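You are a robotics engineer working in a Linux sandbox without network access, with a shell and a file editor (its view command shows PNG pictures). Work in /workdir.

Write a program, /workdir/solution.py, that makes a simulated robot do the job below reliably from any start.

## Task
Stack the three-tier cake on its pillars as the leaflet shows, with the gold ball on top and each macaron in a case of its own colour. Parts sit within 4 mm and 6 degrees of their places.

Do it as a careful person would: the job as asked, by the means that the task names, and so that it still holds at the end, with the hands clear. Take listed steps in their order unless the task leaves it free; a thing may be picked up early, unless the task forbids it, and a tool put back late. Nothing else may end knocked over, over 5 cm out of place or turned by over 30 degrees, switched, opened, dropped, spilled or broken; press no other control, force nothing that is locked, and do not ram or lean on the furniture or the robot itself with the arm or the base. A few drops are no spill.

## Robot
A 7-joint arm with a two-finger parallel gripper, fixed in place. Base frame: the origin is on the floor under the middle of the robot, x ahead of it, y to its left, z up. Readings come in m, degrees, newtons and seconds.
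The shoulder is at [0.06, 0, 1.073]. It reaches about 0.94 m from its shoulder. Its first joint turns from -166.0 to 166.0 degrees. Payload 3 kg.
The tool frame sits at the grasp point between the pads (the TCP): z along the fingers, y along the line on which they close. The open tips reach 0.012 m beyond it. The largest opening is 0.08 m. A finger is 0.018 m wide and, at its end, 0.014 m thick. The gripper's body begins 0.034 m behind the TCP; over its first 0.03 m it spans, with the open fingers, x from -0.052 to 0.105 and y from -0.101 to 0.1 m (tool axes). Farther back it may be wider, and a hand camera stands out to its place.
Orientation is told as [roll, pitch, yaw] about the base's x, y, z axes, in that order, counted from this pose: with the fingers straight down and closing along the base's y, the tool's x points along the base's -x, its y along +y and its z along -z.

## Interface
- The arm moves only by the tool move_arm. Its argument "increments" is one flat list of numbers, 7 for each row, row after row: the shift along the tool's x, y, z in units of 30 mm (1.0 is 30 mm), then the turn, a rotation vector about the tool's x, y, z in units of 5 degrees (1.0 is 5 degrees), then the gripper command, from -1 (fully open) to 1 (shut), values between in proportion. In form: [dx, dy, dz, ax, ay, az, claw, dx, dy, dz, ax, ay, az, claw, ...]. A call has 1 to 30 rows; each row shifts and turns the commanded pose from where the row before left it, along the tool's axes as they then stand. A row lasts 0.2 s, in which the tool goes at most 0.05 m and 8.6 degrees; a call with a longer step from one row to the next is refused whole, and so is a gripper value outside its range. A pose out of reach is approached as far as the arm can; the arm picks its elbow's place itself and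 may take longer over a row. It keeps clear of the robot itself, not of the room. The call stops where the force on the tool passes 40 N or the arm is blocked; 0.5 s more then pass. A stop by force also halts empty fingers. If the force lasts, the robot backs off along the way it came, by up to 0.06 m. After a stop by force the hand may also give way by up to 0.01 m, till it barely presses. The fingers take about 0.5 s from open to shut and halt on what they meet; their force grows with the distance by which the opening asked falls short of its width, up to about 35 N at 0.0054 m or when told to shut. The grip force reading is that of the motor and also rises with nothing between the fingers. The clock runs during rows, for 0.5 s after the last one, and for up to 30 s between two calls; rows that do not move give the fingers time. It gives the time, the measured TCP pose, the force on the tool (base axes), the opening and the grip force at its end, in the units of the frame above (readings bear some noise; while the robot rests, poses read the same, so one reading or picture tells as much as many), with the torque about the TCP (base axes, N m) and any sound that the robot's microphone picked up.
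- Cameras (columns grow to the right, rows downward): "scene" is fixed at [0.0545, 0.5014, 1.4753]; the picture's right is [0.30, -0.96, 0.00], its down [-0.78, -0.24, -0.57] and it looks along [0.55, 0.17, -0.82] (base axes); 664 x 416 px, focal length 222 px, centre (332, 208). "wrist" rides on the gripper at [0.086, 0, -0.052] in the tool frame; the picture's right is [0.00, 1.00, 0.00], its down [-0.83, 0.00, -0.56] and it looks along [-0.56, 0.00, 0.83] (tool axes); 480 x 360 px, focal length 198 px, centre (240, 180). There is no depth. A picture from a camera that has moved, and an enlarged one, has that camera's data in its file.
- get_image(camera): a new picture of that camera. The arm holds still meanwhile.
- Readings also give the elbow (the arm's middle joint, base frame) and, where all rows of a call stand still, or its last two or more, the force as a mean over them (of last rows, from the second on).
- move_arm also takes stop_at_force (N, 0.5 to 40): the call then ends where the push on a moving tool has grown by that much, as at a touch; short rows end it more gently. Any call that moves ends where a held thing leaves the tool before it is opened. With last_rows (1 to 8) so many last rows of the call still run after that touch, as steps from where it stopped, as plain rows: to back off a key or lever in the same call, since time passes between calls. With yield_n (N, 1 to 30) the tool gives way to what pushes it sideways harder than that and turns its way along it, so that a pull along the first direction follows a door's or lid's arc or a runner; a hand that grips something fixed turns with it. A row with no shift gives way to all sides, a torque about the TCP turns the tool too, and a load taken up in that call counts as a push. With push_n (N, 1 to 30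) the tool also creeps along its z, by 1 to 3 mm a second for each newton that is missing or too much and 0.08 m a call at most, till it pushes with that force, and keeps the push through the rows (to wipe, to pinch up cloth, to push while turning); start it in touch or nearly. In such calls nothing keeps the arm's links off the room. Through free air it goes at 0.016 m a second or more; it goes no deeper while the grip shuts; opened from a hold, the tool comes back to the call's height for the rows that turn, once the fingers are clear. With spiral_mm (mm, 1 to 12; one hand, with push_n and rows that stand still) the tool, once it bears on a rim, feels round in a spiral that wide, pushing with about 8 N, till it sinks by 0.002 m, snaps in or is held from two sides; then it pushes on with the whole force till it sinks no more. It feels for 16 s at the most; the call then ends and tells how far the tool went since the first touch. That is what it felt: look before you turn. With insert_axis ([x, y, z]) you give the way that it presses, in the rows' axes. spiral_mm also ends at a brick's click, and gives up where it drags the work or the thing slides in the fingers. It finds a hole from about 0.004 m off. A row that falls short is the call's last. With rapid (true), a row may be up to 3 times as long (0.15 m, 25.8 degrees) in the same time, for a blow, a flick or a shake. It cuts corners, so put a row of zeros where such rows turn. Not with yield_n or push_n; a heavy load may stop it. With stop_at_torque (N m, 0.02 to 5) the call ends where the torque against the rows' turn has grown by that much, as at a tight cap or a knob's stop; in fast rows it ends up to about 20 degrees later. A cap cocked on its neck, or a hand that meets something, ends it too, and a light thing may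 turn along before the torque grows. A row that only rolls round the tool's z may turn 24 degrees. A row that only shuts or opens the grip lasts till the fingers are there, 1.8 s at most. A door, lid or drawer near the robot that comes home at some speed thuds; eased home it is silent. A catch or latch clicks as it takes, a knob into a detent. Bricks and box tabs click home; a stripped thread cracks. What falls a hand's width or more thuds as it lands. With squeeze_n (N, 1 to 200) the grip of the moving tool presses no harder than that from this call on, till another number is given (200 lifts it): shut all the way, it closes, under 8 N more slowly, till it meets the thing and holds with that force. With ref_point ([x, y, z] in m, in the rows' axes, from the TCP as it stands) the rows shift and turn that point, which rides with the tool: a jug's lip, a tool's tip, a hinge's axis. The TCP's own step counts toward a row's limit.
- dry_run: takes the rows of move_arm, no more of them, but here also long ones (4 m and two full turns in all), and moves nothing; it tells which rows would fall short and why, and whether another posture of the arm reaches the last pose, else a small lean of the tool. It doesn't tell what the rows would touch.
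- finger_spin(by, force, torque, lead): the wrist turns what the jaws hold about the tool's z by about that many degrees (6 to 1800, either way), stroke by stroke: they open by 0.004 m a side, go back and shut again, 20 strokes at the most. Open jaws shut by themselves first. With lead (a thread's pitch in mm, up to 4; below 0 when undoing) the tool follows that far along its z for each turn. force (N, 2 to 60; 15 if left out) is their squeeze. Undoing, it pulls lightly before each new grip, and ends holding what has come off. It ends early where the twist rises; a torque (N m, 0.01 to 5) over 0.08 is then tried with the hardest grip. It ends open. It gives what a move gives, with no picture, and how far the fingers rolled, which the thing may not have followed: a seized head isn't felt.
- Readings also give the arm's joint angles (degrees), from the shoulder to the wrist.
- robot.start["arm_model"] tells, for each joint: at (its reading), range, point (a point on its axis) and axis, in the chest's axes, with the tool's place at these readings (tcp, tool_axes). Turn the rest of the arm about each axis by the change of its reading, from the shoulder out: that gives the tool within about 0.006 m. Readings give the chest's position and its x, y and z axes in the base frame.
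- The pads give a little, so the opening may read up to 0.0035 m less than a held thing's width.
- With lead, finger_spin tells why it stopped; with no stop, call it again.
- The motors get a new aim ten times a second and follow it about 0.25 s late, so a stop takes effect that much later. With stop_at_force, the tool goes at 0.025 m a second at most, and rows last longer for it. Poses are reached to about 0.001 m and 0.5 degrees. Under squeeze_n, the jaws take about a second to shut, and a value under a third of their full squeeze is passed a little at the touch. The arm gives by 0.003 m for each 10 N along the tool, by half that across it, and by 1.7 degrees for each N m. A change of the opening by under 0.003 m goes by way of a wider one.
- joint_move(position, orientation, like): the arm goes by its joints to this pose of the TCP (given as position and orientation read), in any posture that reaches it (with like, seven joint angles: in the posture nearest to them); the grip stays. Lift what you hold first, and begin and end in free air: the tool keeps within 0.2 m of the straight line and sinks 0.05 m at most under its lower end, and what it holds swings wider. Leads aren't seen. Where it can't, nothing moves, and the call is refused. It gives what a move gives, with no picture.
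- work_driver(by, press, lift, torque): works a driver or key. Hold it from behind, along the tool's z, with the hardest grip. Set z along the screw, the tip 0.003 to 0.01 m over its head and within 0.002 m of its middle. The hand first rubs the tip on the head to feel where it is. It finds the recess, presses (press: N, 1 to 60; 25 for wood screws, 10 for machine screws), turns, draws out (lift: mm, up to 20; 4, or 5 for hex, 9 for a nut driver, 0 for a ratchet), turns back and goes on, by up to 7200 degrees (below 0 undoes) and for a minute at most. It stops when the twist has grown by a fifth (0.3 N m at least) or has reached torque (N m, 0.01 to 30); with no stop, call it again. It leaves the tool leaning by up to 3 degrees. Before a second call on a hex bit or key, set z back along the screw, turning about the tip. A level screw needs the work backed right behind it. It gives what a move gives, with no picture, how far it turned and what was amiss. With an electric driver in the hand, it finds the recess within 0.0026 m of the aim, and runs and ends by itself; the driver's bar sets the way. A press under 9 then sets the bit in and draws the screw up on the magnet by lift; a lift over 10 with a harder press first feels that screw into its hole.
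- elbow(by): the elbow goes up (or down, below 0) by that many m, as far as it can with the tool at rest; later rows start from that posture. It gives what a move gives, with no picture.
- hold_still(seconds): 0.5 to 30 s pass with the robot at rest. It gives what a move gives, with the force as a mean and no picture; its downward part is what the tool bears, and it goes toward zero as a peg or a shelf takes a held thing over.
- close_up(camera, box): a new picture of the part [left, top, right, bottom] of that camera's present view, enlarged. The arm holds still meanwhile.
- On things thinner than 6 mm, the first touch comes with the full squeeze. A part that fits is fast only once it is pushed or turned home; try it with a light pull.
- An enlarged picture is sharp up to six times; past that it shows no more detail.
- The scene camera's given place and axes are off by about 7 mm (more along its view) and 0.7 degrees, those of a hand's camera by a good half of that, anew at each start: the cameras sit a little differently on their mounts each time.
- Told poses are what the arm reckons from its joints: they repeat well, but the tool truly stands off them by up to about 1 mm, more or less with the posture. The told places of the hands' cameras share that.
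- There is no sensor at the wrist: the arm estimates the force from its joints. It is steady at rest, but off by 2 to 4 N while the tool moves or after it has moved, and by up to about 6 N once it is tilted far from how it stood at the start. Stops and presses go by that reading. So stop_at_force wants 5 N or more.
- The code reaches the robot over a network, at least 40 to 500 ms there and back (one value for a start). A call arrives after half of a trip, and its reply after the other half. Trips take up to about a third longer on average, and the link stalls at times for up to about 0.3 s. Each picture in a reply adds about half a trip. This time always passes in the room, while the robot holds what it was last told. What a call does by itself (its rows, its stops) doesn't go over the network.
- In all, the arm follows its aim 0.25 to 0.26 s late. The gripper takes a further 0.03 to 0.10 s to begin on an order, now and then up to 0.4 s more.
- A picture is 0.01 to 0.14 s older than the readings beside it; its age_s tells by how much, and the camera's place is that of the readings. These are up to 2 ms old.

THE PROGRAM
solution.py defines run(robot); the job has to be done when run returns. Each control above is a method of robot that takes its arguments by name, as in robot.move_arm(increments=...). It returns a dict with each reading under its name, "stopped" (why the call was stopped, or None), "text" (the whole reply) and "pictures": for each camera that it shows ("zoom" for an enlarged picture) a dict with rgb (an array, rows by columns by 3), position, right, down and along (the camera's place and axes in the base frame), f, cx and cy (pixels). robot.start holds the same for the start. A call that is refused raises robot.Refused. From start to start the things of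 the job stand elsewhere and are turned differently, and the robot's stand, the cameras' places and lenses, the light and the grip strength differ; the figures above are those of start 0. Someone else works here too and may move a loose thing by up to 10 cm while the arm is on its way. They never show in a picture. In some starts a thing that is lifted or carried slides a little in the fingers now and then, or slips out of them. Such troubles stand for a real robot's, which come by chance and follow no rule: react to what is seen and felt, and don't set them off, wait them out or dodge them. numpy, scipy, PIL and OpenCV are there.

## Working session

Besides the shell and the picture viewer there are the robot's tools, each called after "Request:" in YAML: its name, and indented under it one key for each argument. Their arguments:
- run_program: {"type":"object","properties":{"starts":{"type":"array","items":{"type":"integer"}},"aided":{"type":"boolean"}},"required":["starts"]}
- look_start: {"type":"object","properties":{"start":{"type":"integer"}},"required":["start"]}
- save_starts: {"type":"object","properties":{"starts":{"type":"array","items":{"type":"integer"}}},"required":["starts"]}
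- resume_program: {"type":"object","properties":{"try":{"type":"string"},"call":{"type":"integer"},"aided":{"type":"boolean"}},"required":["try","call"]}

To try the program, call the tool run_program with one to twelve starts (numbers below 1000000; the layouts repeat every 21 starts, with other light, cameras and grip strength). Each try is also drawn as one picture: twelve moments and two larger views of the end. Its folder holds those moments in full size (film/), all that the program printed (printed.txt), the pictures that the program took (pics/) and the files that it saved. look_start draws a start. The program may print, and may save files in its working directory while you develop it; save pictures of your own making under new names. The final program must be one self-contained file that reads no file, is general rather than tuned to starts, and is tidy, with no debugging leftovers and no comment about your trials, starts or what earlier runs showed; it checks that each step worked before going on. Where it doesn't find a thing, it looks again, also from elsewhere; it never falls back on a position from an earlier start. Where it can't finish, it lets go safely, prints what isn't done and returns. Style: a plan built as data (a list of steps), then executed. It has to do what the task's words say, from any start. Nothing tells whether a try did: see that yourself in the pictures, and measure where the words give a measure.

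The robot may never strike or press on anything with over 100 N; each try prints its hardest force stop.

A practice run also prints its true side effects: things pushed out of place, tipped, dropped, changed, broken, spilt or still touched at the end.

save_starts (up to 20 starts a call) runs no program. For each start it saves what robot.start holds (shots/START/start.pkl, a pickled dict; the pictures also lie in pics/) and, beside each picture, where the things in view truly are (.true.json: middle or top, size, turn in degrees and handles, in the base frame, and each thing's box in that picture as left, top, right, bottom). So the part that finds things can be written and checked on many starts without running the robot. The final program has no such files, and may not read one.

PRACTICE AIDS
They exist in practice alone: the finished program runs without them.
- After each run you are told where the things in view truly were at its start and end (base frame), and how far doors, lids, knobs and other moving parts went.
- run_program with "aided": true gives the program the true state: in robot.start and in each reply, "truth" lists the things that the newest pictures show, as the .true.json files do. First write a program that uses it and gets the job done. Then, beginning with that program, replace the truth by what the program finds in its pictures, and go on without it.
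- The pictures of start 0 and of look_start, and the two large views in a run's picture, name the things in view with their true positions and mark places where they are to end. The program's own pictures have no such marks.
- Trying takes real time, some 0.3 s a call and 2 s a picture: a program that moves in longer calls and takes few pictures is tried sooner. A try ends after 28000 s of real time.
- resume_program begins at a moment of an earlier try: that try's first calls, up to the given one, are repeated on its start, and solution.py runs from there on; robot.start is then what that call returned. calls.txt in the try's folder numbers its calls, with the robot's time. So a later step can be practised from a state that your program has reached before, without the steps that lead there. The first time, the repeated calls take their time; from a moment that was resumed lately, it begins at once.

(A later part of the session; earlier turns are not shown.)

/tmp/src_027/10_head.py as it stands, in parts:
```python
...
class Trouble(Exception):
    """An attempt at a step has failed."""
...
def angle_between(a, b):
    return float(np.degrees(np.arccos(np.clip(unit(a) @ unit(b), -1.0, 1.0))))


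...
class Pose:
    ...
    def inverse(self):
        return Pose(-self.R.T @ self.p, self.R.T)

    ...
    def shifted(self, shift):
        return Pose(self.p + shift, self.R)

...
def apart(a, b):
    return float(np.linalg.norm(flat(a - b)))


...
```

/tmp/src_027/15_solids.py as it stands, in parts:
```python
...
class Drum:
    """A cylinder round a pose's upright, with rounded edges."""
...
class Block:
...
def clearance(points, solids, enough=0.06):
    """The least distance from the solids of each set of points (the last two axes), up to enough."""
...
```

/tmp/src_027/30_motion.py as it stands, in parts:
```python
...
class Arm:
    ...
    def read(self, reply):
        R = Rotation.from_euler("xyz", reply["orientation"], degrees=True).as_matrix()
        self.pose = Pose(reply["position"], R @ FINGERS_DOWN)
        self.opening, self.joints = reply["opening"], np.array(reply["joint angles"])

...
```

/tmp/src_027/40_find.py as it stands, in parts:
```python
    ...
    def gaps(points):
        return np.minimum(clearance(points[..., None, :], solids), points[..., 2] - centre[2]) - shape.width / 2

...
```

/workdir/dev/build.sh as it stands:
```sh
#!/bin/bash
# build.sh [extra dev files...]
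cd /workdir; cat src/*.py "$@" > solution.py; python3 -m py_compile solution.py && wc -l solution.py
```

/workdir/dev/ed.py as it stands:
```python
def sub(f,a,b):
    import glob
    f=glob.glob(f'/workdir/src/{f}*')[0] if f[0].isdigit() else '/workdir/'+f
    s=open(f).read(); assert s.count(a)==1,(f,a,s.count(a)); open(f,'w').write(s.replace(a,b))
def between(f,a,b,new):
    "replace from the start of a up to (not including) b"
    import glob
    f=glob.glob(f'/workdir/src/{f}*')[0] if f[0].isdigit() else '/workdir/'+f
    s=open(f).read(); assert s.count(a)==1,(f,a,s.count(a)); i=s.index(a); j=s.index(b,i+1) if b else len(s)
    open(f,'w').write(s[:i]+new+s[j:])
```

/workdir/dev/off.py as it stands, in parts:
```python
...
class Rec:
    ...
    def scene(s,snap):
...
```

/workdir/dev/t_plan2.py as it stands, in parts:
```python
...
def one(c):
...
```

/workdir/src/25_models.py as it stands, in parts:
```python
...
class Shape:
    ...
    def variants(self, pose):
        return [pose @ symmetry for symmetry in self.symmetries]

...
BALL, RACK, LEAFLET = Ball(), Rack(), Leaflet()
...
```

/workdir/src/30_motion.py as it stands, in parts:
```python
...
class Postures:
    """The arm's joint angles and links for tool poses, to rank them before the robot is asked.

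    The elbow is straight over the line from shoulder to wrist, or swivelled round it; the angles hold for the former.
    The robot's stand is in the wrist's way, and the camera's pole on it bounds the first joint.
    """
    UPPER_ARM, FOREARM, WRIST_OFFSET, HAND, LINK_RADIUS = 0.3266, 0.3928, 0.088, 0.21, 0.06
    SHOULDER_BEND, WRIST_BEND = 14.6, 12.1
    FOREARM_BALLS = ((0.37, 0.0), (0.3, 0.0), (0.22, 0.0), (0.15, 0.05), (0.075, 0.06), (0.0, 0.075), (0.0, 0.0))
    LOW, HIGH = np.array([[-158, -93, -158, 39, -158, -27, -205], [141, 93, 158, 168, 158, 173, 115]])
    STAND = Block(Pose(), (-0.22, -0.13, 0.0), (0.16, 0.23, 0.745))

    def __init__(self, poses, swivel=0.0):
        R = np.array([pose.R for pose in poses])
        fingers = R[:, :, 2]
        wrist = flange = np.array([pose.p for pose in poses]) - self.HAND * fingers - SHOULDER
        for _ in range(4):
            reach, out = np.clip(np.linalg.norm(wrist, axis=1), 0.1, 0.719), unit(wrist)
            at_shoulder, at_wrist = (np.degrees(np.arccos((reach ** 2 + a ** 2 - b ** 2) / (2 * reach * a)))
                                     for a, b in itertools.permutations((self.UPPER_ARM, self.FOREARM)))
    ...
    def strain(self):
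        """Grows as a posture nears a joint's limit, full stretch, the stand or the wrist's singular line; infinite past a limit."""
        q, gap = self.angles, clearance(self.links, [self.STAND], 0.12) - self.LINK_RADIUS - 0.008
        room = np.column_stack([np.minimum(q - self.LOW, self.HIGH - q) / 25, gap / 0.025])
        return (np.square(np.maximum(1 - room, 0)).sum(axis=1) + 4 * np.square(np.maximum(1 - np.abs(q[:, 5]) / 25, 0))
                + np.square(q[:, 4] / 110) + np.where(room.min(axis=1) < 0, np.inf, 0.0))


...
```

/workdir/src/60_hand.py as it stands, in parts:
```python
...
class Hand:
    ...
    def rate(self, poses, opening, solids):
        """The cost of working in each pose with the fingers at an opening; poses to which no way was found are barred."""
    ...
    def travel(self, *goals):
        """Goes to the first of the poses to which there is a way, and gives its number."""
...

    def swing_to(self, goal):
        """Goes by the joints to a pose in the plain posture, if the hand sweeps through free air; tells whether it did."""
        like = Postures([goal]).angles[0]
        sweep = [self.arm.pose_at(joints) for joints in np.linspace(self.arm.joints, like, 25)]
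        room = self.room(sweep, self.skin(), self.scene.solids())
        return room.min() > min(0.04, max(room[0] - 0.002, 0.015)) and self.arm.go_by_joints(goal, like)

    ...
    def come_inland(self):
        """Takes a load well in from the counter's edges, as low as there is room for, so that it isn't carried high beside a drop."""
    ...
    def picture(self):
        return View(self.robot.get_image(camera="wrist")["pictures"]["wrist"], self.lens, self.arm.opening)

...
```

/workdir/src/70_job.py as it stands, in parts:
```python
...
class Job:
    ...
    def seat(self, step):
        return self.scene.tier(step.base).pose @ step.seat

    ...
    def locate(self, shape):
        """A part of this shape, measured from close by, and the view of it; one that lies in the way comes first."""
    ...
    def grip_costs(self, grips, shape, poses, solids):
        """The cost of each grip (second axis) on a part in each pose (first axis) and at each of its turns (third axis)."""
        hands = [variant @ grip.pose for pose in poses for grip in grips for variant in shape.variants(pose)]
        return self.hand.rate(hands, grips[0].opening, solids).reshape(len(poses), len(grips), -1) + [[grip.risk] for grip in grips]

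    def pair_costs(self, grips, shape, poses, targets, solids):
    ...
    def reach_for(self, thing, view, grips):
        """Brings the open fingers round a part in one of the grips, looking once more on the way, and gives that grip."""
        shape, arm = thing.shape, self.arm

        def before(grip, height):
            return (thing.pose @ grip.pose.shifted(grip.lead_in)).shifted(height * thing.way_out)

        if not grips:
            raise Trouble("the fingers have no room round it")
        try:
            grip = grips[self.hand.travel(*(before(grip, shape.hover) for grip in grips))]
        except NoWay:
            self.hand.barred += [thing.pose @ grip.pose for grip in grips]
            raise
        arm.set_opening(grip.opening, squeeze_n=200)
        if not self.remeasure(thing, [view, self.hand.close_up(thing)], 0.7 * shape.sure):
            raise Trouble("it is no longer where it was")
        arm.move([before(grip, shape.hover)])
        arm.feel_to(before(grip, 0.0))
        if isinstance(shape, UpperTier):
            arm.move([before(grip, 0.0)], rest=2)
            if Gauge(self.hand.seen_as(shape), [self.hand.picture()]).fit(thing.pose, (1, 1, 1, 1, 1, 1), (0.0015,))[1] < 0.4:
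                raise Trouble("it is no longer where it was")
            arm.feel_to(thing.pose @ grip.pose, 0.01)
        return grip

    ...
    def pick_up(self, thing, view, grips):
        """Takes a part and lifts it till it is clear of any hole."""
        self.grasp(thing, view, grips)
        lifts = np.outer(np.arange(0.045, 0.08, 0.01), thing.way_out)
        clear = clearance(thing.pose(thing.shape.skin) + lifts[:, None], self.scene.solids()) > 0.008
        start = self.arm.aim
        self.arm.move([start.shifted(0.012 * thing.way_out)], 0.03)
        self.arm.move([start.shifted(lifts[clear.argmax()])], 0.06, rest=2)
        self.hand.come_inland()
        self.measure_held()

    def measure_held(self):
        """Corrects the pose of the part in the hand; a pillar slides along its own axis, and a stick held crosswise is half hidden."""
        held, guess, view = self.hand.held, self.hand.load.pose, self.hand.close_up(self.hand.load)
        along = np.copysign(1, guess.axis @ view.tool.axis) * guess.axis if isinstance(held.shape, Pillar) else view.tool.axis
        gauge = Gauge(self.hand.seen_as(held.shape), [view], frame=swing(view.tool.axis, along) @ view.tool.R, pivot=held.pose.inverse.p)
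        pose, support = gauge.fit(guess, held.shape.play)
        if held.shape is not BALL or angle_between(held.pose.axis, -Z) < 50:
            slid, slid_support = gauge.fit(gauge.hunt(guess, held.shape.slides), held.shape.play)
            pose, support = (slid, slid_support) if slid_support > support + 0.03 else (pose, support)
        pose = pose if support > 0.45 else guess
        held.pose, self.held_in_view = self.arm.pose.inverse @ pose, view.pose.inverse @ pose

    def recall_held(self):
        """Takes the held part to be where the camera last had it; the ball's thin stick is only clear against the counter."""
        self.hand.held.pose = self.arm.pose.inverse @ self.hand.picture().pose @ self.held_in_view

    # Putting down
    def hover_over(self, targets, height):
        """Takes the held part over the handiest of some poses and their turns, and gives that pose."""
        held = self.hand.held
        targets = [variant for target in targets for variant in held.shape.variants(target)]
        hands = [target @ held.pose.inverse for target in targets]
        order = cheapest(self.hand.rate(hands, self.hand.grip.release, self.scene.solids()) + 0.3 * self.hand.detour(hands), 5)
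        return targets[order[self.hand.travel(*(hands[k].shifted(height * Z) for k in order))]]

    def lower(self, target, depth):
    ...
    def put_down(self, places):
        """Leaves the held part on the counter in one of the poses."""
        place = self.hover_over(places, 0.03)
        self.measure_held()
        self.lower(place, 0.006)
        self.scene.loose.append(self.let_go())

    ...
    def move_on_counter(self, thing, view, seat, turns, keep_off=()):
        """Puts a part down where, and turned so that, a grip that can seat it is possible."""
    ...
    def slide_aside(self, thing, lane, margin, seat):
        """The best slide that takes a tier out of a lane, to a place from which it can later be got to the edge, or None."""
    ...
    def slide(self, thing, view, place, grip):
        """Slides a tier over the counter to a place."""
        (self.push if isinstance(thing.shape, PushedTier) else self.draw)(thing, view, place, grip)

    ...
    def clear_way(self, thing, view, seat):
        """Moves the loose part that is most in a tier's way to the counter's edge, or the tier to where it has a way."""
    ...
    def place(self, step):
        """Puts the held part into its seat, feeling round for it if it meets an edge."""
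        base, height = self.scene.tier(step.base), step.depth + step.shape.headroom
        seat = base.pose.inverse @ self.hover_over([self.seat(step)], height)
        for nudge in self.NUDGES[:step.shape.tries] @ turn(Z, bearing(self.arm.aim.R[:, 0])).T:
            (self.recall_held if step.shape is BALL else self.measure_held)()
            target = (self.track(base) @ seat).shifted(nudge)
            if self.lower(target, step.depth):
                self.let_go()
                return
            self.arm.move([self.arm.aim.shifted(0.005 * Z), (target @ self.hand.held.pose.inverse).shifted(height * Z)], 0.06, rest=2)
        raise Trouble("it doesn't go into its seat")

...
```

```bash
cd /workdir; cp -r src /tmp/src_028; python3 - <<'EOF'
exec(open('/workdir/dev/ed.py').read())
sub('30','''    The robot's stand is in the wrist's way, and the camera's pole on it bounds the first joint.
''','''    The robot's stand and the camera's pole on it are in the wrist's way, and the pole bounds the first joint.
''')
sub('30','''    STAND = Block(Pose(), (-0.22, -0.13, 0.0), (0.16, 0.23, 0.745))
''','''    STAND, POLE = Block(Pose(), (-0.22, -0.13, 0.0), (0.16, 0.23, 0.745)), Drum(Pose((-0.2, 0.2, 0.0)), 0.057, 0.0, 1.4)
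''')
sub('30','''        q, gap = self.angles, clearance(self.links, [self.STAND], 0.12) - self.LINK_RADIUS - 0.008
        room = np.column_stack([np.minimum(q - self.LOW, self.HIGH - q) / 25, gap / 0.025])
''','''        q, gaps = self.angles, np.array([clearance(self.links, [self.STAND], 0.12), clearance(self.links[:, -2:], [self.POLE], 0.12)])
        room = np.column_stack([np.minimum(q - self.LOW, self.HIGH - q) / 25, (gaps.T - self.LINK_RADIUS - 0.008) / [0.025, 0.05]])
''')
sub('60','''    def swing_to(self, goal):''','''    def approach(self, poses, befores):
        """Goes to before the first of some working poses to which there is a way, and gives its number; else they are barred."""
        try:
            return self.travel(*befores)
        except NoWay:
            self.barred += poses
            raise

    def swing_to(self, goal):''')
sub('70','''        try:
            grip = grips[self.hand.travel(*(before(grip, shape.hover) for grip in grips))]
        except NoWay:
            self.hand.barred += [thing.pose @ grip.pose for grip in grips]
            raise
''','''        grip = grips[self.hand.approach([thing.pose @ grip.pose for grip in grips], [before(grip, shape.hover) for grip in grips])]
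''')
sub('70','''        return targets[order[self.hand.travel(*(hands[k].shifted(height * Z) for k in order))]]
''','''        return targets[order[self.hand.approach([hands[k] for k in order], [hands[k].shifted(height * Z) for k in order])]]
''')
sub('70','''        hands = [variant @ grip.pose for pose in poses for grip in grips for variant in shape.variants(pose)]
        return self.hand.rate(hands, grips[0].opening, solids).reshape(len(poses), len(grips), -1) + [[grip.risk] for grip in grips]
''','''        stages = (0, 1) if any(grips[0].lead_in) else (0,)
        hands = [variant @ grip.pose.shifted(np.multiply(grip.lead_in, stage))
                 for pose in poses for grip in grips for variant in shape.variants(pose) for stage in stages]
        costs = self.hand.rate(hands, grips[0].opening, solids).reshape(len(poses), len(grips), -1, len(stages))
        return costs.max(axis=3) + [[grip.risk] for grip in grips]
''')
sub('70','''        self.hand.come_inland()
        self.measure_held()
''','''        if thing.shape is BALL:
            self.measure_held()
        self.hand.come_inland()
        self.check_held()
''')
sub('70','''            pose, support = (slid, slid_support) if slid_support > support + 0.03 else (pose, support)
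''','''            if slid_support > support + 0.03 and angle_between(slid.axis, guess.axis) < 35:
                pose, support = slid, slid_support
''')
sub('70','''    def recall_held(self):
        """Takes the held part to be where the camera last had it; the ball's thin stick is only clear against the counter."""
        self.hand.held.pose = self.arm.pose.inverse @ self.hand.picture().pose @ self.held_in_view
''','''    def check_held(self):
        """Measures the held part again; the ball's thin stick is only clear against the counter, so it stays where the camera had it."""
        if self.hand.held.shape is BALL:
            self.hand.held.pose = self.arm.pose.inverse @ self.hand.picture().pose @ self.held_in_view
        else:
            self.measure_held()
''')
sub('70','''        place = self.hover_over(places, 0.03)
        self.measure_held()
''','''        place = self.hover_over(places, 0.03)
        self.check_held()
''')
sub('70','''            (self.recall_held if step.shape is BALL else self.measure_held)()
''','''            self.check_held()
''')
EOF
grep -n "recall_held" src/*.py dev/trailer.py; grep -h "measure_held" runs/02[67]*/log.txt | awk '{print}' | grep -E "axis" | awk -F'[][]' '{split($4,a,", "); if (a[2]-a[1]>0.03) print}' | cut -c1-200 | head -30
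OMP_NUM_THREADS=1 timeout 560 python3 dev/t_plan2.py $(seq 0 41) | cut -c1-260
```

```text
[70 p21] measure_held [0.8, 1.0] open 39.5 g11.1 in hand [-5.5 -0.2 15.2] axis [24.1  0.1] err [-0.7  1.  -0.3] tilt 1.2/1 (0.1)
[561 p144] measure_held [0.79, 0.88] open 5.2 g14.9 in hand [-0.7 77.8 23.5] axis [ 0.1 16.4] err [ 0.1  0.4 -0.2] tilt 3.8/3 dyaw 0.9 (0.2)
[651 p165] measure_held [0.7, 0.92] open 12.7 g22.5 in hand [ 0.3  0.  51. ] axis [-0.2  0.3] err [-0.5  0.6 -0.1] tilt 0.4/1 (0.1)
[654 p166] measure_held [0.93, 0.99] open 12.7 g23.4 in hand [-3.2 -0.1 51.4] axis [3.7 0.3] err [-2.6  3.7 -0.7] tilt 4.2/1 (0.1)
[699 p178] measure_held [0.86, 0.9] open 13.3 g24.9 in hand [-2.2  0.  28.9] axis [ 5.  -0.2] err [-2.5  2.1  0.8] tilt 5.6/0 (0.2)
[705 p180] measure_held [0.92, 0.97] open 13.3 g24.8 in hand [ 0.4 -0.1 29.5] axis [-0.5 -0.2] err [-0.   0.1  0.3] tilt 5.6/6 (0.1)
[738 p188] measure_held [0.86, 0.89] open 13.3 g24.7 in hand [-0.7 -0.1 29.4] axis [0.9 0.7] err [ 0.6  0.7 -0.5] tilt 0.9/1 (0.1)
[806 p205] measure_held [0.85, 0.88] open 13.8 g38.4 in hand [-0.9  6.9 55.8] axis [-0.6 89.4] err [-0.2  0.2  0.2] tilt 0.2/0 dyaw -0.6 (0.4)
[868 p220] measure_held [0.72, 0.9] open 30.7 g17.8 in hand [ 0.3 -1.3  4.8] axis [-49.5   0.4] err [4.9 4.  1.7] tilt 15.4/0 (0.1)
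[873 p221] measure_held [0.89, 0.95] open 30.7 g17.7 in hand [ 1.2 -1.3  4.4] axis [-28.5   0.1] err [ 0.4  1.9 -0.1] tilt 21.5/21 (0.2)
[66 p20] measure_held [0.88, 0.99] open 39.8 g9.8 in hand [-3.8 -0.1 14.2] axis [18.6  0.9] err [-1.2 -0.8  1.4] tilt 1.6/1 (0.1)
[782 p197] measure_held [0.88, 0.96] open 30.8 g18.0 in hand [-1.8  1.2  5.2] axis [-20.    0.1] err [-4.2 -2.3  0.8] tilt 14.5/1 (0.1)
[787 p198] measure_held [0.81, 0.94] open 30.8 g18.8 in hand [-1.8  0.6  4.8] axis [-39.7   0. ] err [ 1.1 -0.6  0.5] tilt 19.6/21 (0.2)
[790 p200] measure_held [0.88, 0.92] open 30.6 g17.7 in hand [-1.8  1.3  5. ] axis [-48.2   2.3] err [ 3.9 -0.6  0.4] tilt 9.0/2 (0.1)
[795 p201] measure_held [0.89, 0.97] open 30.6 g17.3 in hand [-2.   0.8  5.1] axis [-36.    2.2] err [ 0.9 -0.6  0.1] tilt 12.8/12 (0.1)
[809 p206] measure_held [0.82, 0.85] open 30.4 g17.4 in hand [-1.5  0.8  5.4] axis [-44.8   4.5] err [ 3.9  0.8 -0.3] tilt 3.0/5 (0.1)
[822 p210] measure_held [0.75, 0.85] open 30.4 g16.8 in hand [-1.3  0.9  4.9] axis [-54.4   4.6] err [8.6 3.7 0.3] tilt 13.2/10 (0.1)
[421 p110] measure_held [0.46, 0.7] open 5.5 g15.8 in hand [  0.5 -75.9  36. ] axis [ -4.2 -22.5] err [ 1.5  2.  -8.7] tilt 5.0/0 dyaw -1.1 (0.2)
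[742 p189] measure_held [0.95, 0.99] open 30.1 g18.5 in hand [-0.1 -0.5  5.7] axis [-32.1   0.3] err [1.8 1.5 0.3] tilt 7.9/7 (0.1)
[517 p131] measure_held [0.94, 0.98] open 13.3 g25.4 in hand [-3.   0.4 29.6] axis [4.8 0.2] err [-3.6  1.8  1.5] tilt 5.1/0 (0.2)
[703 p179] measure_held [0.72, 0.75] open 30.6 g18.6 in hand [-0.6 -0.9  3.8] axis [-37.6  -0.8] err [1.2 2.3 1.1] tilt 4.0/1 (0.1)
[438 p113] measure_held [0.57, 0.85] open 5.1 g16.2 in hand [ -1.4 -77.1  25.6] axis [  0.4 -16.6] err [ 0.7  0.2 -3. ] tilt 3.5/4 dyaw -0.6 (0.2)
[503 p128] measure_held [0.9, 0.93] open 13.3 g24.6 in hand [-1.3  1.4 30.2] axis [ 1.6 -0.1] err [-0.3 -1.9  0.3] tilt 1.0/0 (0.1)
[533 p135] measure_held [0.91, 0.97] open 13.4 g23.9 in hand [-2.9  0.9 29.2] axis [3.8 0.6] err [-1.9  1.8 -0.2] tilt 4.9/0 (0.1)
[548 p140] measure_held [0.95, 1.0] open 13.3 g24.2 in hand [-0.7  0.4 28.7] axis [-0.7  0.3] err [ 0.3 -1.2  0.2] tilt 3.9/4 (0.1)
[685 p173] measure_held [0.87, 0.91] open 13.8 g30.3 in hand [-2.4  6.6 59.4] axis [ 0.2 89.7] err [ 0.1 -3.4  0.6] tilt 0.4/0 dyaw 0.2 (0.3)
[752 p189] measure_held [0.77, 0.88] open 30.2 g16.5 in hand [-0.3  0.2  3.4] axis [26.9 -3.6] err [-14.3  -9.8   9. ] tilt 58.4/8 (0.1)
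[756 p191] measure_held [0.8, 1.0] open 30.2 g16.3 in hand [-0.3  0.3  2.7] axis [72.5 -3.8] err [-29.1 -13.9  -3.8] tilt 45.9/61 (0.1)
[598 p147] measure_held [0.79, 0.85] open 13.3 g25.2 in hand [-0.6  0.5 29.9] axis [ 1.9 -0.2] err [-0.3  0.8  0. ] tilt 0.9/0 (0.1)
[733 p180] measure_held [0.73, 0.79] open 30.4 g18.8 in hand [-1.3 -1.1  6.1] axis [-67.   -1.3] err [7.2 4.9 3.8] tilt 33.6/1 (0.1)
ok  1 L3 mid [-267.  268.] top [-374.   59.] top>[-469.  268.] mid>[-312.   46.] in [[-311, 72, 79], [-311, 162, 129]] | top>[-378.   27.] in [[-353, 62, 75], [-353, 162, 125]] | [11s]
ok  2 L5 mid [-326.  265.] top [-326.   78.] top>[-188.   74.] mid>[-371.   47.] in [[-326, 82, 79], [-326, 162, 129]] | top>[-368.   27.] in [[-325, 67, 75], [-325, 162, 125]] | [10s]
ok  3 L9 mid [-306.  279.] top [-250.  108.] top>[-197.   41.] mid>[-366.   47.] in [[-341, 91, 79], [-341, 161, 129]] | top>[-290.   27.] in [[-289, 62, 75], [-289, 162, 125]] | [10s]
ok  4 L0 mid [-345.  269.] top [-293.   76.] top>[-187.   62.] mid>[-360.   47.] in [[-325, 92, 79], [-325, 162, 129]] | top>[-353.   27.] in [[-325, 61, 75], [-325, 161, 125]] | [12s]
ok  0 L1 mid [-253.  251.] top [-369.  110.] top>[-444.  149.] mid>[-268.   47.] in [[-269, 90, 79], [-269, 165, 129]] | top>[-248.   27.] in [[-248, 66, 75], [-248, 161, 125]] | [49s]
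ok  5 L2 mid [-270.  258.] top [-237.   70.] top>[-162.   46.] mid>[-330.   46.] in [[-311, 80, 79], [-311, 160, 129]] | top>[-268.   27.] in [[-267, 61, 75], [-267, 161, 125]] | [12s]
ok  7 L6 mid [-266.  264.] top [-439.  131.] mid>[-266.   46.] in [[-266, 86, 79], [-266, 161, 129]] | top>[-394.   27.] in [[-338, 66, 75], [-338, 161, 125]] | [4s]
ok  6 L4 mid [-359.  247.] top [-372.   95.] top>[-203.   38.] mid>[-374.   47.] in [[-338, 76, 79], [-338, 161, 129]] | top>[-278.   27.] in [[-279, 47, 75], [-279, 162, 125]] | [12s]
ok  8 L7 mid [-409.  310.] top [-251.   96.] mid>[-409.   46.] in [[-379, 83, 79], [-339, 163, 129]] | top>[-266.   27.] in [[-266, 54, 75], [-266, 164, 125]] | [4s]
ok  9 L8 mid [-338.  281.] top [-293.  108.] top>[-186.   73.] mid>[-368.   46.] in [[-325, 93, 79], [-325, 163, 129]] | top>[-261.   27.] in [[-263, 58, 75], [-263, 163, 125]] | [12s]
ok  10 L10 mid [-333.  275.] top [-302.   77.] top>[-207.   53.] mid>[-393.   46.] in [[-353, 76, 79], [-353, 161, 129]] | top>[-386.   27.] in [[-355, 66, 75], [-355, 161, 125]] | [12s]
ok  11 L11 mid [-262.  287.] top [-340.  111.] top>[-181.   44.] mid>[-367.   46.] in [[-337, 82, 79], [-337, 162, 129]] | top>[-271.   27.] in [[-270, 52, 75], [-270, 162, 125]] | [9s]
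ok  12 L12 mid [-360.  302.] top [-280.  145.] top>[-216.   67.] mid>[-420.   47.] in [[-355, 77, 79], [-355, 162, 129]] | top>[-278.   27.] in [[-278, 42, 75], [-278, 162, 125]] | [8s]
ok  14 L14 mid [-364.  292.] top [-294.   99.] top>[-188.   85.] mid>[-379.   46.] in [[-320, 79, 79], [-320, 164, 129]] | top>[-262.   27.] top>[-353.   27.] in [[-317, 63, 75], [-317, 163, 125]] | [10s]
ok  13 L13 mid [-324.  252.] top [-306.   64.] top>[-178.   50.] mid>[-354.   46.] in [[-329, 92, 79], [-329, 162, 129]] | top>[-299.   27.] in [[-298, 65, 75], [-298, 160, 125]] | [10s]
ok  16 L16 mid [-337.  271.] top [-250.  123.] top>[-186.   45.] mid>[-352.   46.] in [[-316, 76, 79], [-316, 161, 129]] | top>[-351.   27.] in [[-316, 58, 75], [-316, 163, 125]] | [6s]
ok  17 L17 mid [-300.  263.] top [-421.  114.] mid>[-240.   46.] in [[-241, 71, 79], [-241, 161, 129]] | top>[-346.   27.] in [[-344, 51, 75], [-344, 161, 125]] | [2s]
ok  15 L15 mid [-311.  218.] top [-377.   73.] top>[-483.  143.] mid>[-296.   46.] in [[-295, 77, 79], [-295, 162, 129]] | top>[-334.   27.] in [[-335, 63, 75], [-335, 163, 125]] | [9s]
ok  18 L18 mid [-371.  234.] top [-316.   68.] top>[-188.   76.] mid>[-371.   46.] in [[-320, 92, 79], [-320, 162, 129]] | top>[-339.   27.] in [[-323, 62, 75], [-323, 162, 125]] | [11s]
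ok  19 L19 mid [-356.  256.] top [-254.   94.] top>[-180.   49.] mid>[-371.   47.] in [[-340, 91, 79], [-340, 161, 129]] | top>[-375.   27.] in [[-340, 70, 75], [-340, 160, 125]] | [12s]
ok  20 L8 mid [-381.  310.] top [-305.  107.] top>[-188.   62.] mid>[-366.   46.] in [[-331, 90, 79], [-331, 160, 129]] | top>[-354.   27.] in [[-329, 62, 75], [-329, 162, 125]] | [11s]
ok  21 L1 mid [-255.  277.] top [-369.  110.] top>[-168.   44.] mid>[-345.   47.] in [[-321, 79, 79], [-321, 164, 129]] | top>[-256.   27.] in [[-256, 63, 75], [-256, 163, 125]] | [11s]
ok  22 L3 mid [-315.  256.] top [-320.   70.] top>[-204.   46.] mid>[-390.   46.] in [[-354, 79, 79], [-354, 164, 129]] | top>[-383.   27.] in [[-353, 60, 75], [-353, 160, 125]] | [9s]
ok  23 L5 mid [-326.  265.] top [-360.   70.] top>[-180.   45.] mid>[-356.   47.] in [[-326, 81, 79], [-326, 161, 129]] | top>[-270.   27.] in [[-271, 62, 75], [-271, 162, 125]] | [13s]
ok  24 L9 mid [-345.  290.] top [-258.   66.] top>[-194.   52.] mid>[-375.   47.] in [[-340, 93, 79], [-340, 163, 129]] | top>[-361.   27.] in [[-340, 67, 75], [-340, 162, 125]] | [13s]
ok  25 L0 mid [-345.  269.] top [-293.   76.] top>[-187.   62.] mid>[-360.   47.] in [[-324, 82, 79], [-324, 162, 129]] | top>[-366.   27.] in [[-325, 72, 75], [-325, 162, 125]] | [12s]
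ok  26 L2 mid [-282.  239.] top [-237.   70.] top>[-162.   46.] mid>[-342.   46.] in [[-312, 88, 79], [-312, 163, 129]] | top>[-267.   27.] in [[-266, 61, 75], [-266, 161, 125]] | [13s]
ok  27 L4 mid [-328.  248.] top [-372.   95.] top>[-203.   59.] mid>[-373.   47.] in [[-339, 85, 79], [-339, 165, 129]] | top>[-367.   27.] in [[-338, 66, 75], [-338, 161, 125]] | [12s]
ok  28 L6 mid [-266.  264.] top [-361.   92.] top>[-180.   46.] mid>[-371.   47.] in [[-339, 86, 79], [-339, 161, 129]] | top>[-315.   27.] in [[-315, 62, 75], [-315, 162, 125]] | [12s]
ok  29 L7 mid [-325.  289.] top [-292.   97.] top>[-197.   51.] mid>[-370.   46.] in [[-340, 75, 79], [-340, 160, 129]] | top>[-361.   27.] in [[-341, 58, 75], [-341, 163, 125]] | [12s]
ok  30 L8 mid [-366.  314.] top [-220.   61.] mid>[-396.   47.] in [[-347, 82, 79], [-327, 162, 129]] | top>[-265.   27.] in [[-265, 47, 75], [-265, 162, 125]] | [4s]
ok  31 L10 mid [-333.  275.] top [-301.   74.] top>[-206.   49.] mid>[-378.   47.] in [[-354, 87, 79], [-354, 162, 129]] | top>[-324.   27.] in [[-323, 57, 75], [-323, 162, 125]] | [13s]
ok  32 L11 mid [-262.  287.] top [-340.  111.] top>[-181.   44.] mid>[-367.   46.] in [[-341, 80, 79], [-341, 160, 129]] | top>[-302.   27.] in [[-301, 52, 75], [-301, 162, 125]] | [11s]
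ok  33 L12 mid [-360.  302.] top [-317.  106.] top>[-222.   81.] mid>[-420.   47.] in [[-353, 81, 79], [-353, 161, 129]] | top>[-386.   27.] in [[-352, 46, 75], [-352, 161, 125]] | [6s]
ok  34 L13 mid [-324.  252.] top [-306.   64.] top>[-178.   50.] mid>[-354.   46.] in [[-329, 81, 79], [-329, 161, 129]] | top>[-313.   27.] in [[-314, 57, 75], [-314, 162, 125]] | [12s]
ok  35 L14 mid [-364.  292.] top [-294.   99.] top>[-188.   85.] mid>[-379.   46.] in [[-317, 82, 79], [-317, 162, 129]] | top>[-354.   27.] in [[-319, 51, 75], [-319, 161, 125]] | [6s]
ok  36 L15 mid [-345.  292.] top [-352.   73.] top>[-214.   48.] mid>[-390.   46.] in [[-360, 80, 79], [-360, 160, 129]] | top>[-334.   27.] in [[-333, 67, 75], [-333, 162, 125]] | [10s]
ok  38 L17 mid [-316.  266.] top [-401.   81.] top>[-210.   46.] mid>[-391.   47.] in [[-361, 78, 79], [-361, 163, 129]] | top>[-391.   27.] in [[-361, 62, 75], [-361, 162, 125]] | [11s]
BAD 37 L16 mid [-306.  283.] top [-243.  140.] TROUBLE it has no free way to  TROUBLE it has no free way to  [27s]
ok  39 L18 mid [-300.  246.] top [-316.   68.] top>[-178.   44.] mid>[-345.   46.] in [[-322, 78, 79], [-322, 163, 129]] | top>[-342.   27.] in [[-321, 71, 75], [-321, 161, 125]] | [12s]
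ok  40 L19 mid [-267.  283.] top [-254.   94.] top>[-190.   38.] mid>[-372.   46.] in [[-342, 90, 79], [-342, 165, 129]] | top>[-296.   27.] in [[-296, 67, 75], [-296, 162, 125]] | [9s]
ok  41 L8 mid [-275.  322.] top [-263.  103.] top>[-178.   47.] mid>[-350.   46.] in [[-329, 92, 79], [-329, 162, 129]] | top>[-268.   27.] in [[-267, 47, 75], [-267, 162, 125]] | [9s]
```

```bash
cd /workdir; cat > dev/t_case.py <<'EOF'
src=open('/workdir/dev/t_plan2.py').read().split("if __name__")[0]
exec(src)
F=None
def w(cls,name,msg):
    f=getattr(cls,name)
    def g(s,*a,**k):
        r=f(s,*a,**k); print(name,msg(s,r,*a),flush=True); return r
    setattr(cls,name,g)
w(Job,'slides_to_edge',lambda s,r,t,*a:f"{t.shape.name} {s.scene.front.inverse(t.pose.p)*1e3} yaw {t.pose.yaw:.0f} n {len(r)} "+' '.join(sorted({str(int(s.scene.front.inverse(p.p)[0]*1e3)) for p,g in r})))
w(Job,'slides',lambda s,r,t,pl,c,*a:f"   places {len(pl)} finite {np.isfinite(c).sum()} -> {len(r)}")
w(Job,'slide_aside',lambda s,r,t,*a:f"{t.shape.name} {a[1]} -> {r and s.scene.front.inverse(r[0].p)*1e3}")
print(one(int(sys.argv[1])))
EOF
OMP_NUM_THREADS=1 python3 dev/t_case.py 37 | head -60
```

```text
slides_to_edge middle tier [-306.  283.    0.] yaw -7 n 0 
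slides    places 315 finite 34 -> 34
slides_to_edge middle tier [-306.  283.    0.] yaw -7 n 34 -261 -276 -291 -306 -321 -336 -351 -366 -381 -396
slides    places 4 finite 4 -> 0
slide_aside top tier 0.022 -> None
slides    places 7 finite 7 -> 0
slide_aside top tier 0.022 -> None
slides    places 2 finite 2 -> 0
slide_aside top tier 0.022 -> None
slides    places 8 finite 8 -> 0
slide_aside top tier 0.022 -> None
slides    places 1 finite 1 -> 0
slide_aside top tier 0.022 -> None
slides    places 13 finite 13 -> 0
slide_aside top tier 0.022 -> None
slides    places 0 finite 0 -> 0
slide_aside top tier 0.022 -> None
slides    places 0 finite 0 -> 0
slide_aside top tier 0.022 -> None
slides    places 0 finite 0 -> 0
slide_aside top tier 0.022 -> None
slides    places 0 finite 0 -> 0
slide_aside top tier 0.022 -> None
slides    places 8 finite 8 -> 0
slide_aside top tier 0.012 -> None
slides    places 11 finite 11 -> 0
slide_aside top tier 0.012 -> None
slides    places 5 finite 5 -> 0
slide_aside top tier 0.012 -> None
slides    places 16 finite 16 -> 0
slide_aside top tier 0.012 -> None
slides    places 1 finite 1 -> 0
slide_aside top tier 0.012 -> None
slides    places 19 finite 19 -> 0
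slide_aside top tier 0.012 -> None
slides    places 0 finite 0 -> 0
slide_aside top tier 0.012 -> None
slides    places 0 finite 0 -> 0
slide_aside top tier 0.012 -> None
slides    places 0 finite 0 -> 0
slide_aside top tier 0.012 -> None
slides    places 0 finite 0 -> 0
slide_aside top tier 0.012 -> None
slides_to_edge middle tier [-306.  283.    0.] yaw -7 n 0 
slides    places 315 finite 34 -> 34
slides_to_edge middle tier [-306.  283.    0.] yaw -7 n 34 -261 -276 -291 -306 -321 -336 -351 -366 -381 -396
slides    places 4 finite 4 -> 0
slide_aside top tier 0.022 -> None
slides    places 7 finite 7 -> 0
slide_aside top tier 0.022 -> None
slides    places 2 finite 2 -> 0
slide_aside top tier 0.022 -> None
slides    places 8 finite 8 -> 0
slide_aside top tier 0.022 -> None
slides    places 1 finite 1 -> 0
slide_aside top tier 0.022 -> None
slides    places 13 finite 13 -> 0
slide_aside top tier 0.022 -> None
slides    places 0 finite 0 -> 0
slide_aside top tier 0.022 -> NoneTraceback (most recent call last):
  File "/workdir/dev/t_case.py", line 12, in <module>
    print(one(int(sys.argv[1])))
          ~~~^^^^^^^^^^^^^^^^^^
  File "<string>", line 33, in one
  File "/workdir/src/70_job.py", line 474, in fetch
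    self.clear_way(thing, view, seat)
    ~~~~~~~~~~~~~~^^^^^^^^^^^^^^^^^^^
  File "/workdir/src/70_job.py", line 413, in clear_way
    if plan := self.slide_aside(other, lane, margin, higher_seat):
               ~~~~~~~~~~~~~~~~^^^^^^^^^^^^^^^^^^^^^^^^^^^^^^^^^^
  File "/workdir/dev/t_case.py", line 7, in g
    r=f(s,*a,**k); print(name,msg(s,r,*a),flush=True); return r
  File "/workdir/src/70_job.py", line 365, in slide_aside
    plans = self.slides(thing, [upright(spot, thing.pose.yaw) for spot in spots[fit]], costs[fit], solids)
  File "/workdir/dev/t_case.py", line 7, in g
    r=f(s,*a,**k); print(name,msg(s,r,*a),flush=True); return r
                   ~~~~~^^^^^^^^^^^^^^^^^^^^^^^^^^^^^
BrokenPipeError: [Errno 32] Broken pipe
Exception ignored on flushing sys.stdout:
BrokenPipeError: [Errno 32] Broken pipe
```

```bash
cd /workdir; python3 - <<'EOF'
exec(open('/workdir/dev/ed.py').read())
between('70','    def clear_way(self, thing, view, seat):','    # Seating','''    def clear_way(self, thing, view, seat):
        """Moves the loose part that is most in a tier's way to the counter's edge, or the tier to where both have more room."""
        others, lanes, keep_off = [other for other in self.scene.loose if other is not thing], self.lanes(thing, seat), []
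        if others and lanes:
            other, view = self.locate(min(others, key=lambda other: clearance(other.pose(other.shape.skin), lanes[0], 1.0)).shape)
            higher_seat = seat.shifted(0.1 * Z)
            if not isinstance(other.shape, Tier):
                return self.move_on_counter(other, view, higher_seat, [other.pose.yaw], lanes[0])
            for margin, lane in itertools.product((0.022, 0.012), lanes):
                if plan := self.slide_aside(other, lane, margin, higher_seat):
                    self.slide(other, view, *plan)
                    return self.locate(other.shape)
            thing, view = self.locate(thing.shape)
            keep_off = [Drum(other.pose, apart(thing.pose.p, other.pose.p) - thing.shape.rim + 0.04, 0.0, 0.04)]
        if plan := self.slide_aside(thing, keep_off, 0.012, seat):
            return self.slide(thing, view, *plan)
        raise Trouble("it has no free way to the counter's edge")

''')
EOF
grep -n -A22 "def clear_way" src/70_job.py | tail -8; cat dev/ed.py;  OMP_NUM_THREADS=1 python3 dev/t_case.py 37 | tail -12 | cut -c1-250
```

```text
417-            return self.slide(thing, view, *plan)
418-        raise Trouble("it has no free way to the counter's edge")
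419-
420-    # Seating
421-
422-    def place(self, step):
423-        """Puts the held part into its seat, feeling round for it if it meets an edge."""
424-        base, height = self.scene.tier(step.base), step.depth + step.shape.headroom
def sub(f,a,b):
    import glob
    f=glob.glob(f'/workdir/src/{f}*')[0] if f[0].isdigit() else '/workdir/'+f
    s=open(f).read(); assert s.count(a)==1,(f,a,s.count(a)); open(f,'w').write(s.replace(a,b))
def between(f,a,b,new):
    "replace from the start of a up to (not including) b"
    import glob
    f=glob.glob(f'/workdir/src/{f}*')[0] if f[0].isdigit() else '/workdir/'+f
    s=open(f).read(); assert s.count(a)==1,(f,a,s.count(a)); i=s.index(a); j=s.index(b,i+1) if b else len(s)
    open(f,'w').write(s[:i]+new+s[j:])
slide_aside top tier 0.012 -> None
slides    places 0 finite 0 -> 0
slide_aside top tier 0.012 -> None
slides    places 26 finite 26 -> 25
slides    places 315 finite 34 -> 34
slides_to_edge middle tier [-421.  303.    0.] yaw -7 n 34 -255 -270 -285 -300 -315 -330 -345 -360 -375 -390
slide_aside middle tier 0.012 -> [-412.  290.    0.]
slides    places 21 finite 3 -> 3
slides_to_edge middle tier [-412.  292.    0.] yaw -8 n 3 -397
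slides    places 19 finite 7 -> 7
slides_to_edge top tier [-243.  140.    0.] yaw -55 n 7 -318 -333 -348 -363 -378 -393 -408
ok  37 L16 mid [-306.  283.] top [-243.  140.] mid>[-412.  290.] mid>[-397.   46.] in [[-353, 76, 79], [-318, 161, 129]] | top>[-348.   27.] in [[-319, 61, 75], [-319, 161, 125]] | [18s]
```

```bash
cd /workdir; dev/build.sh dev/trailer.py; cp solution.py /tmp/solution_030.py; rm -rf /tmp/src_030; cp -r src /tmp/src_030; (OMP_NUM_THREADS=1 nohup python3 dev/t_plan2.py $(seq 42 160) > /tmp/plan2.txt 2>&1 &)
```

```text
2415 solution.py
```

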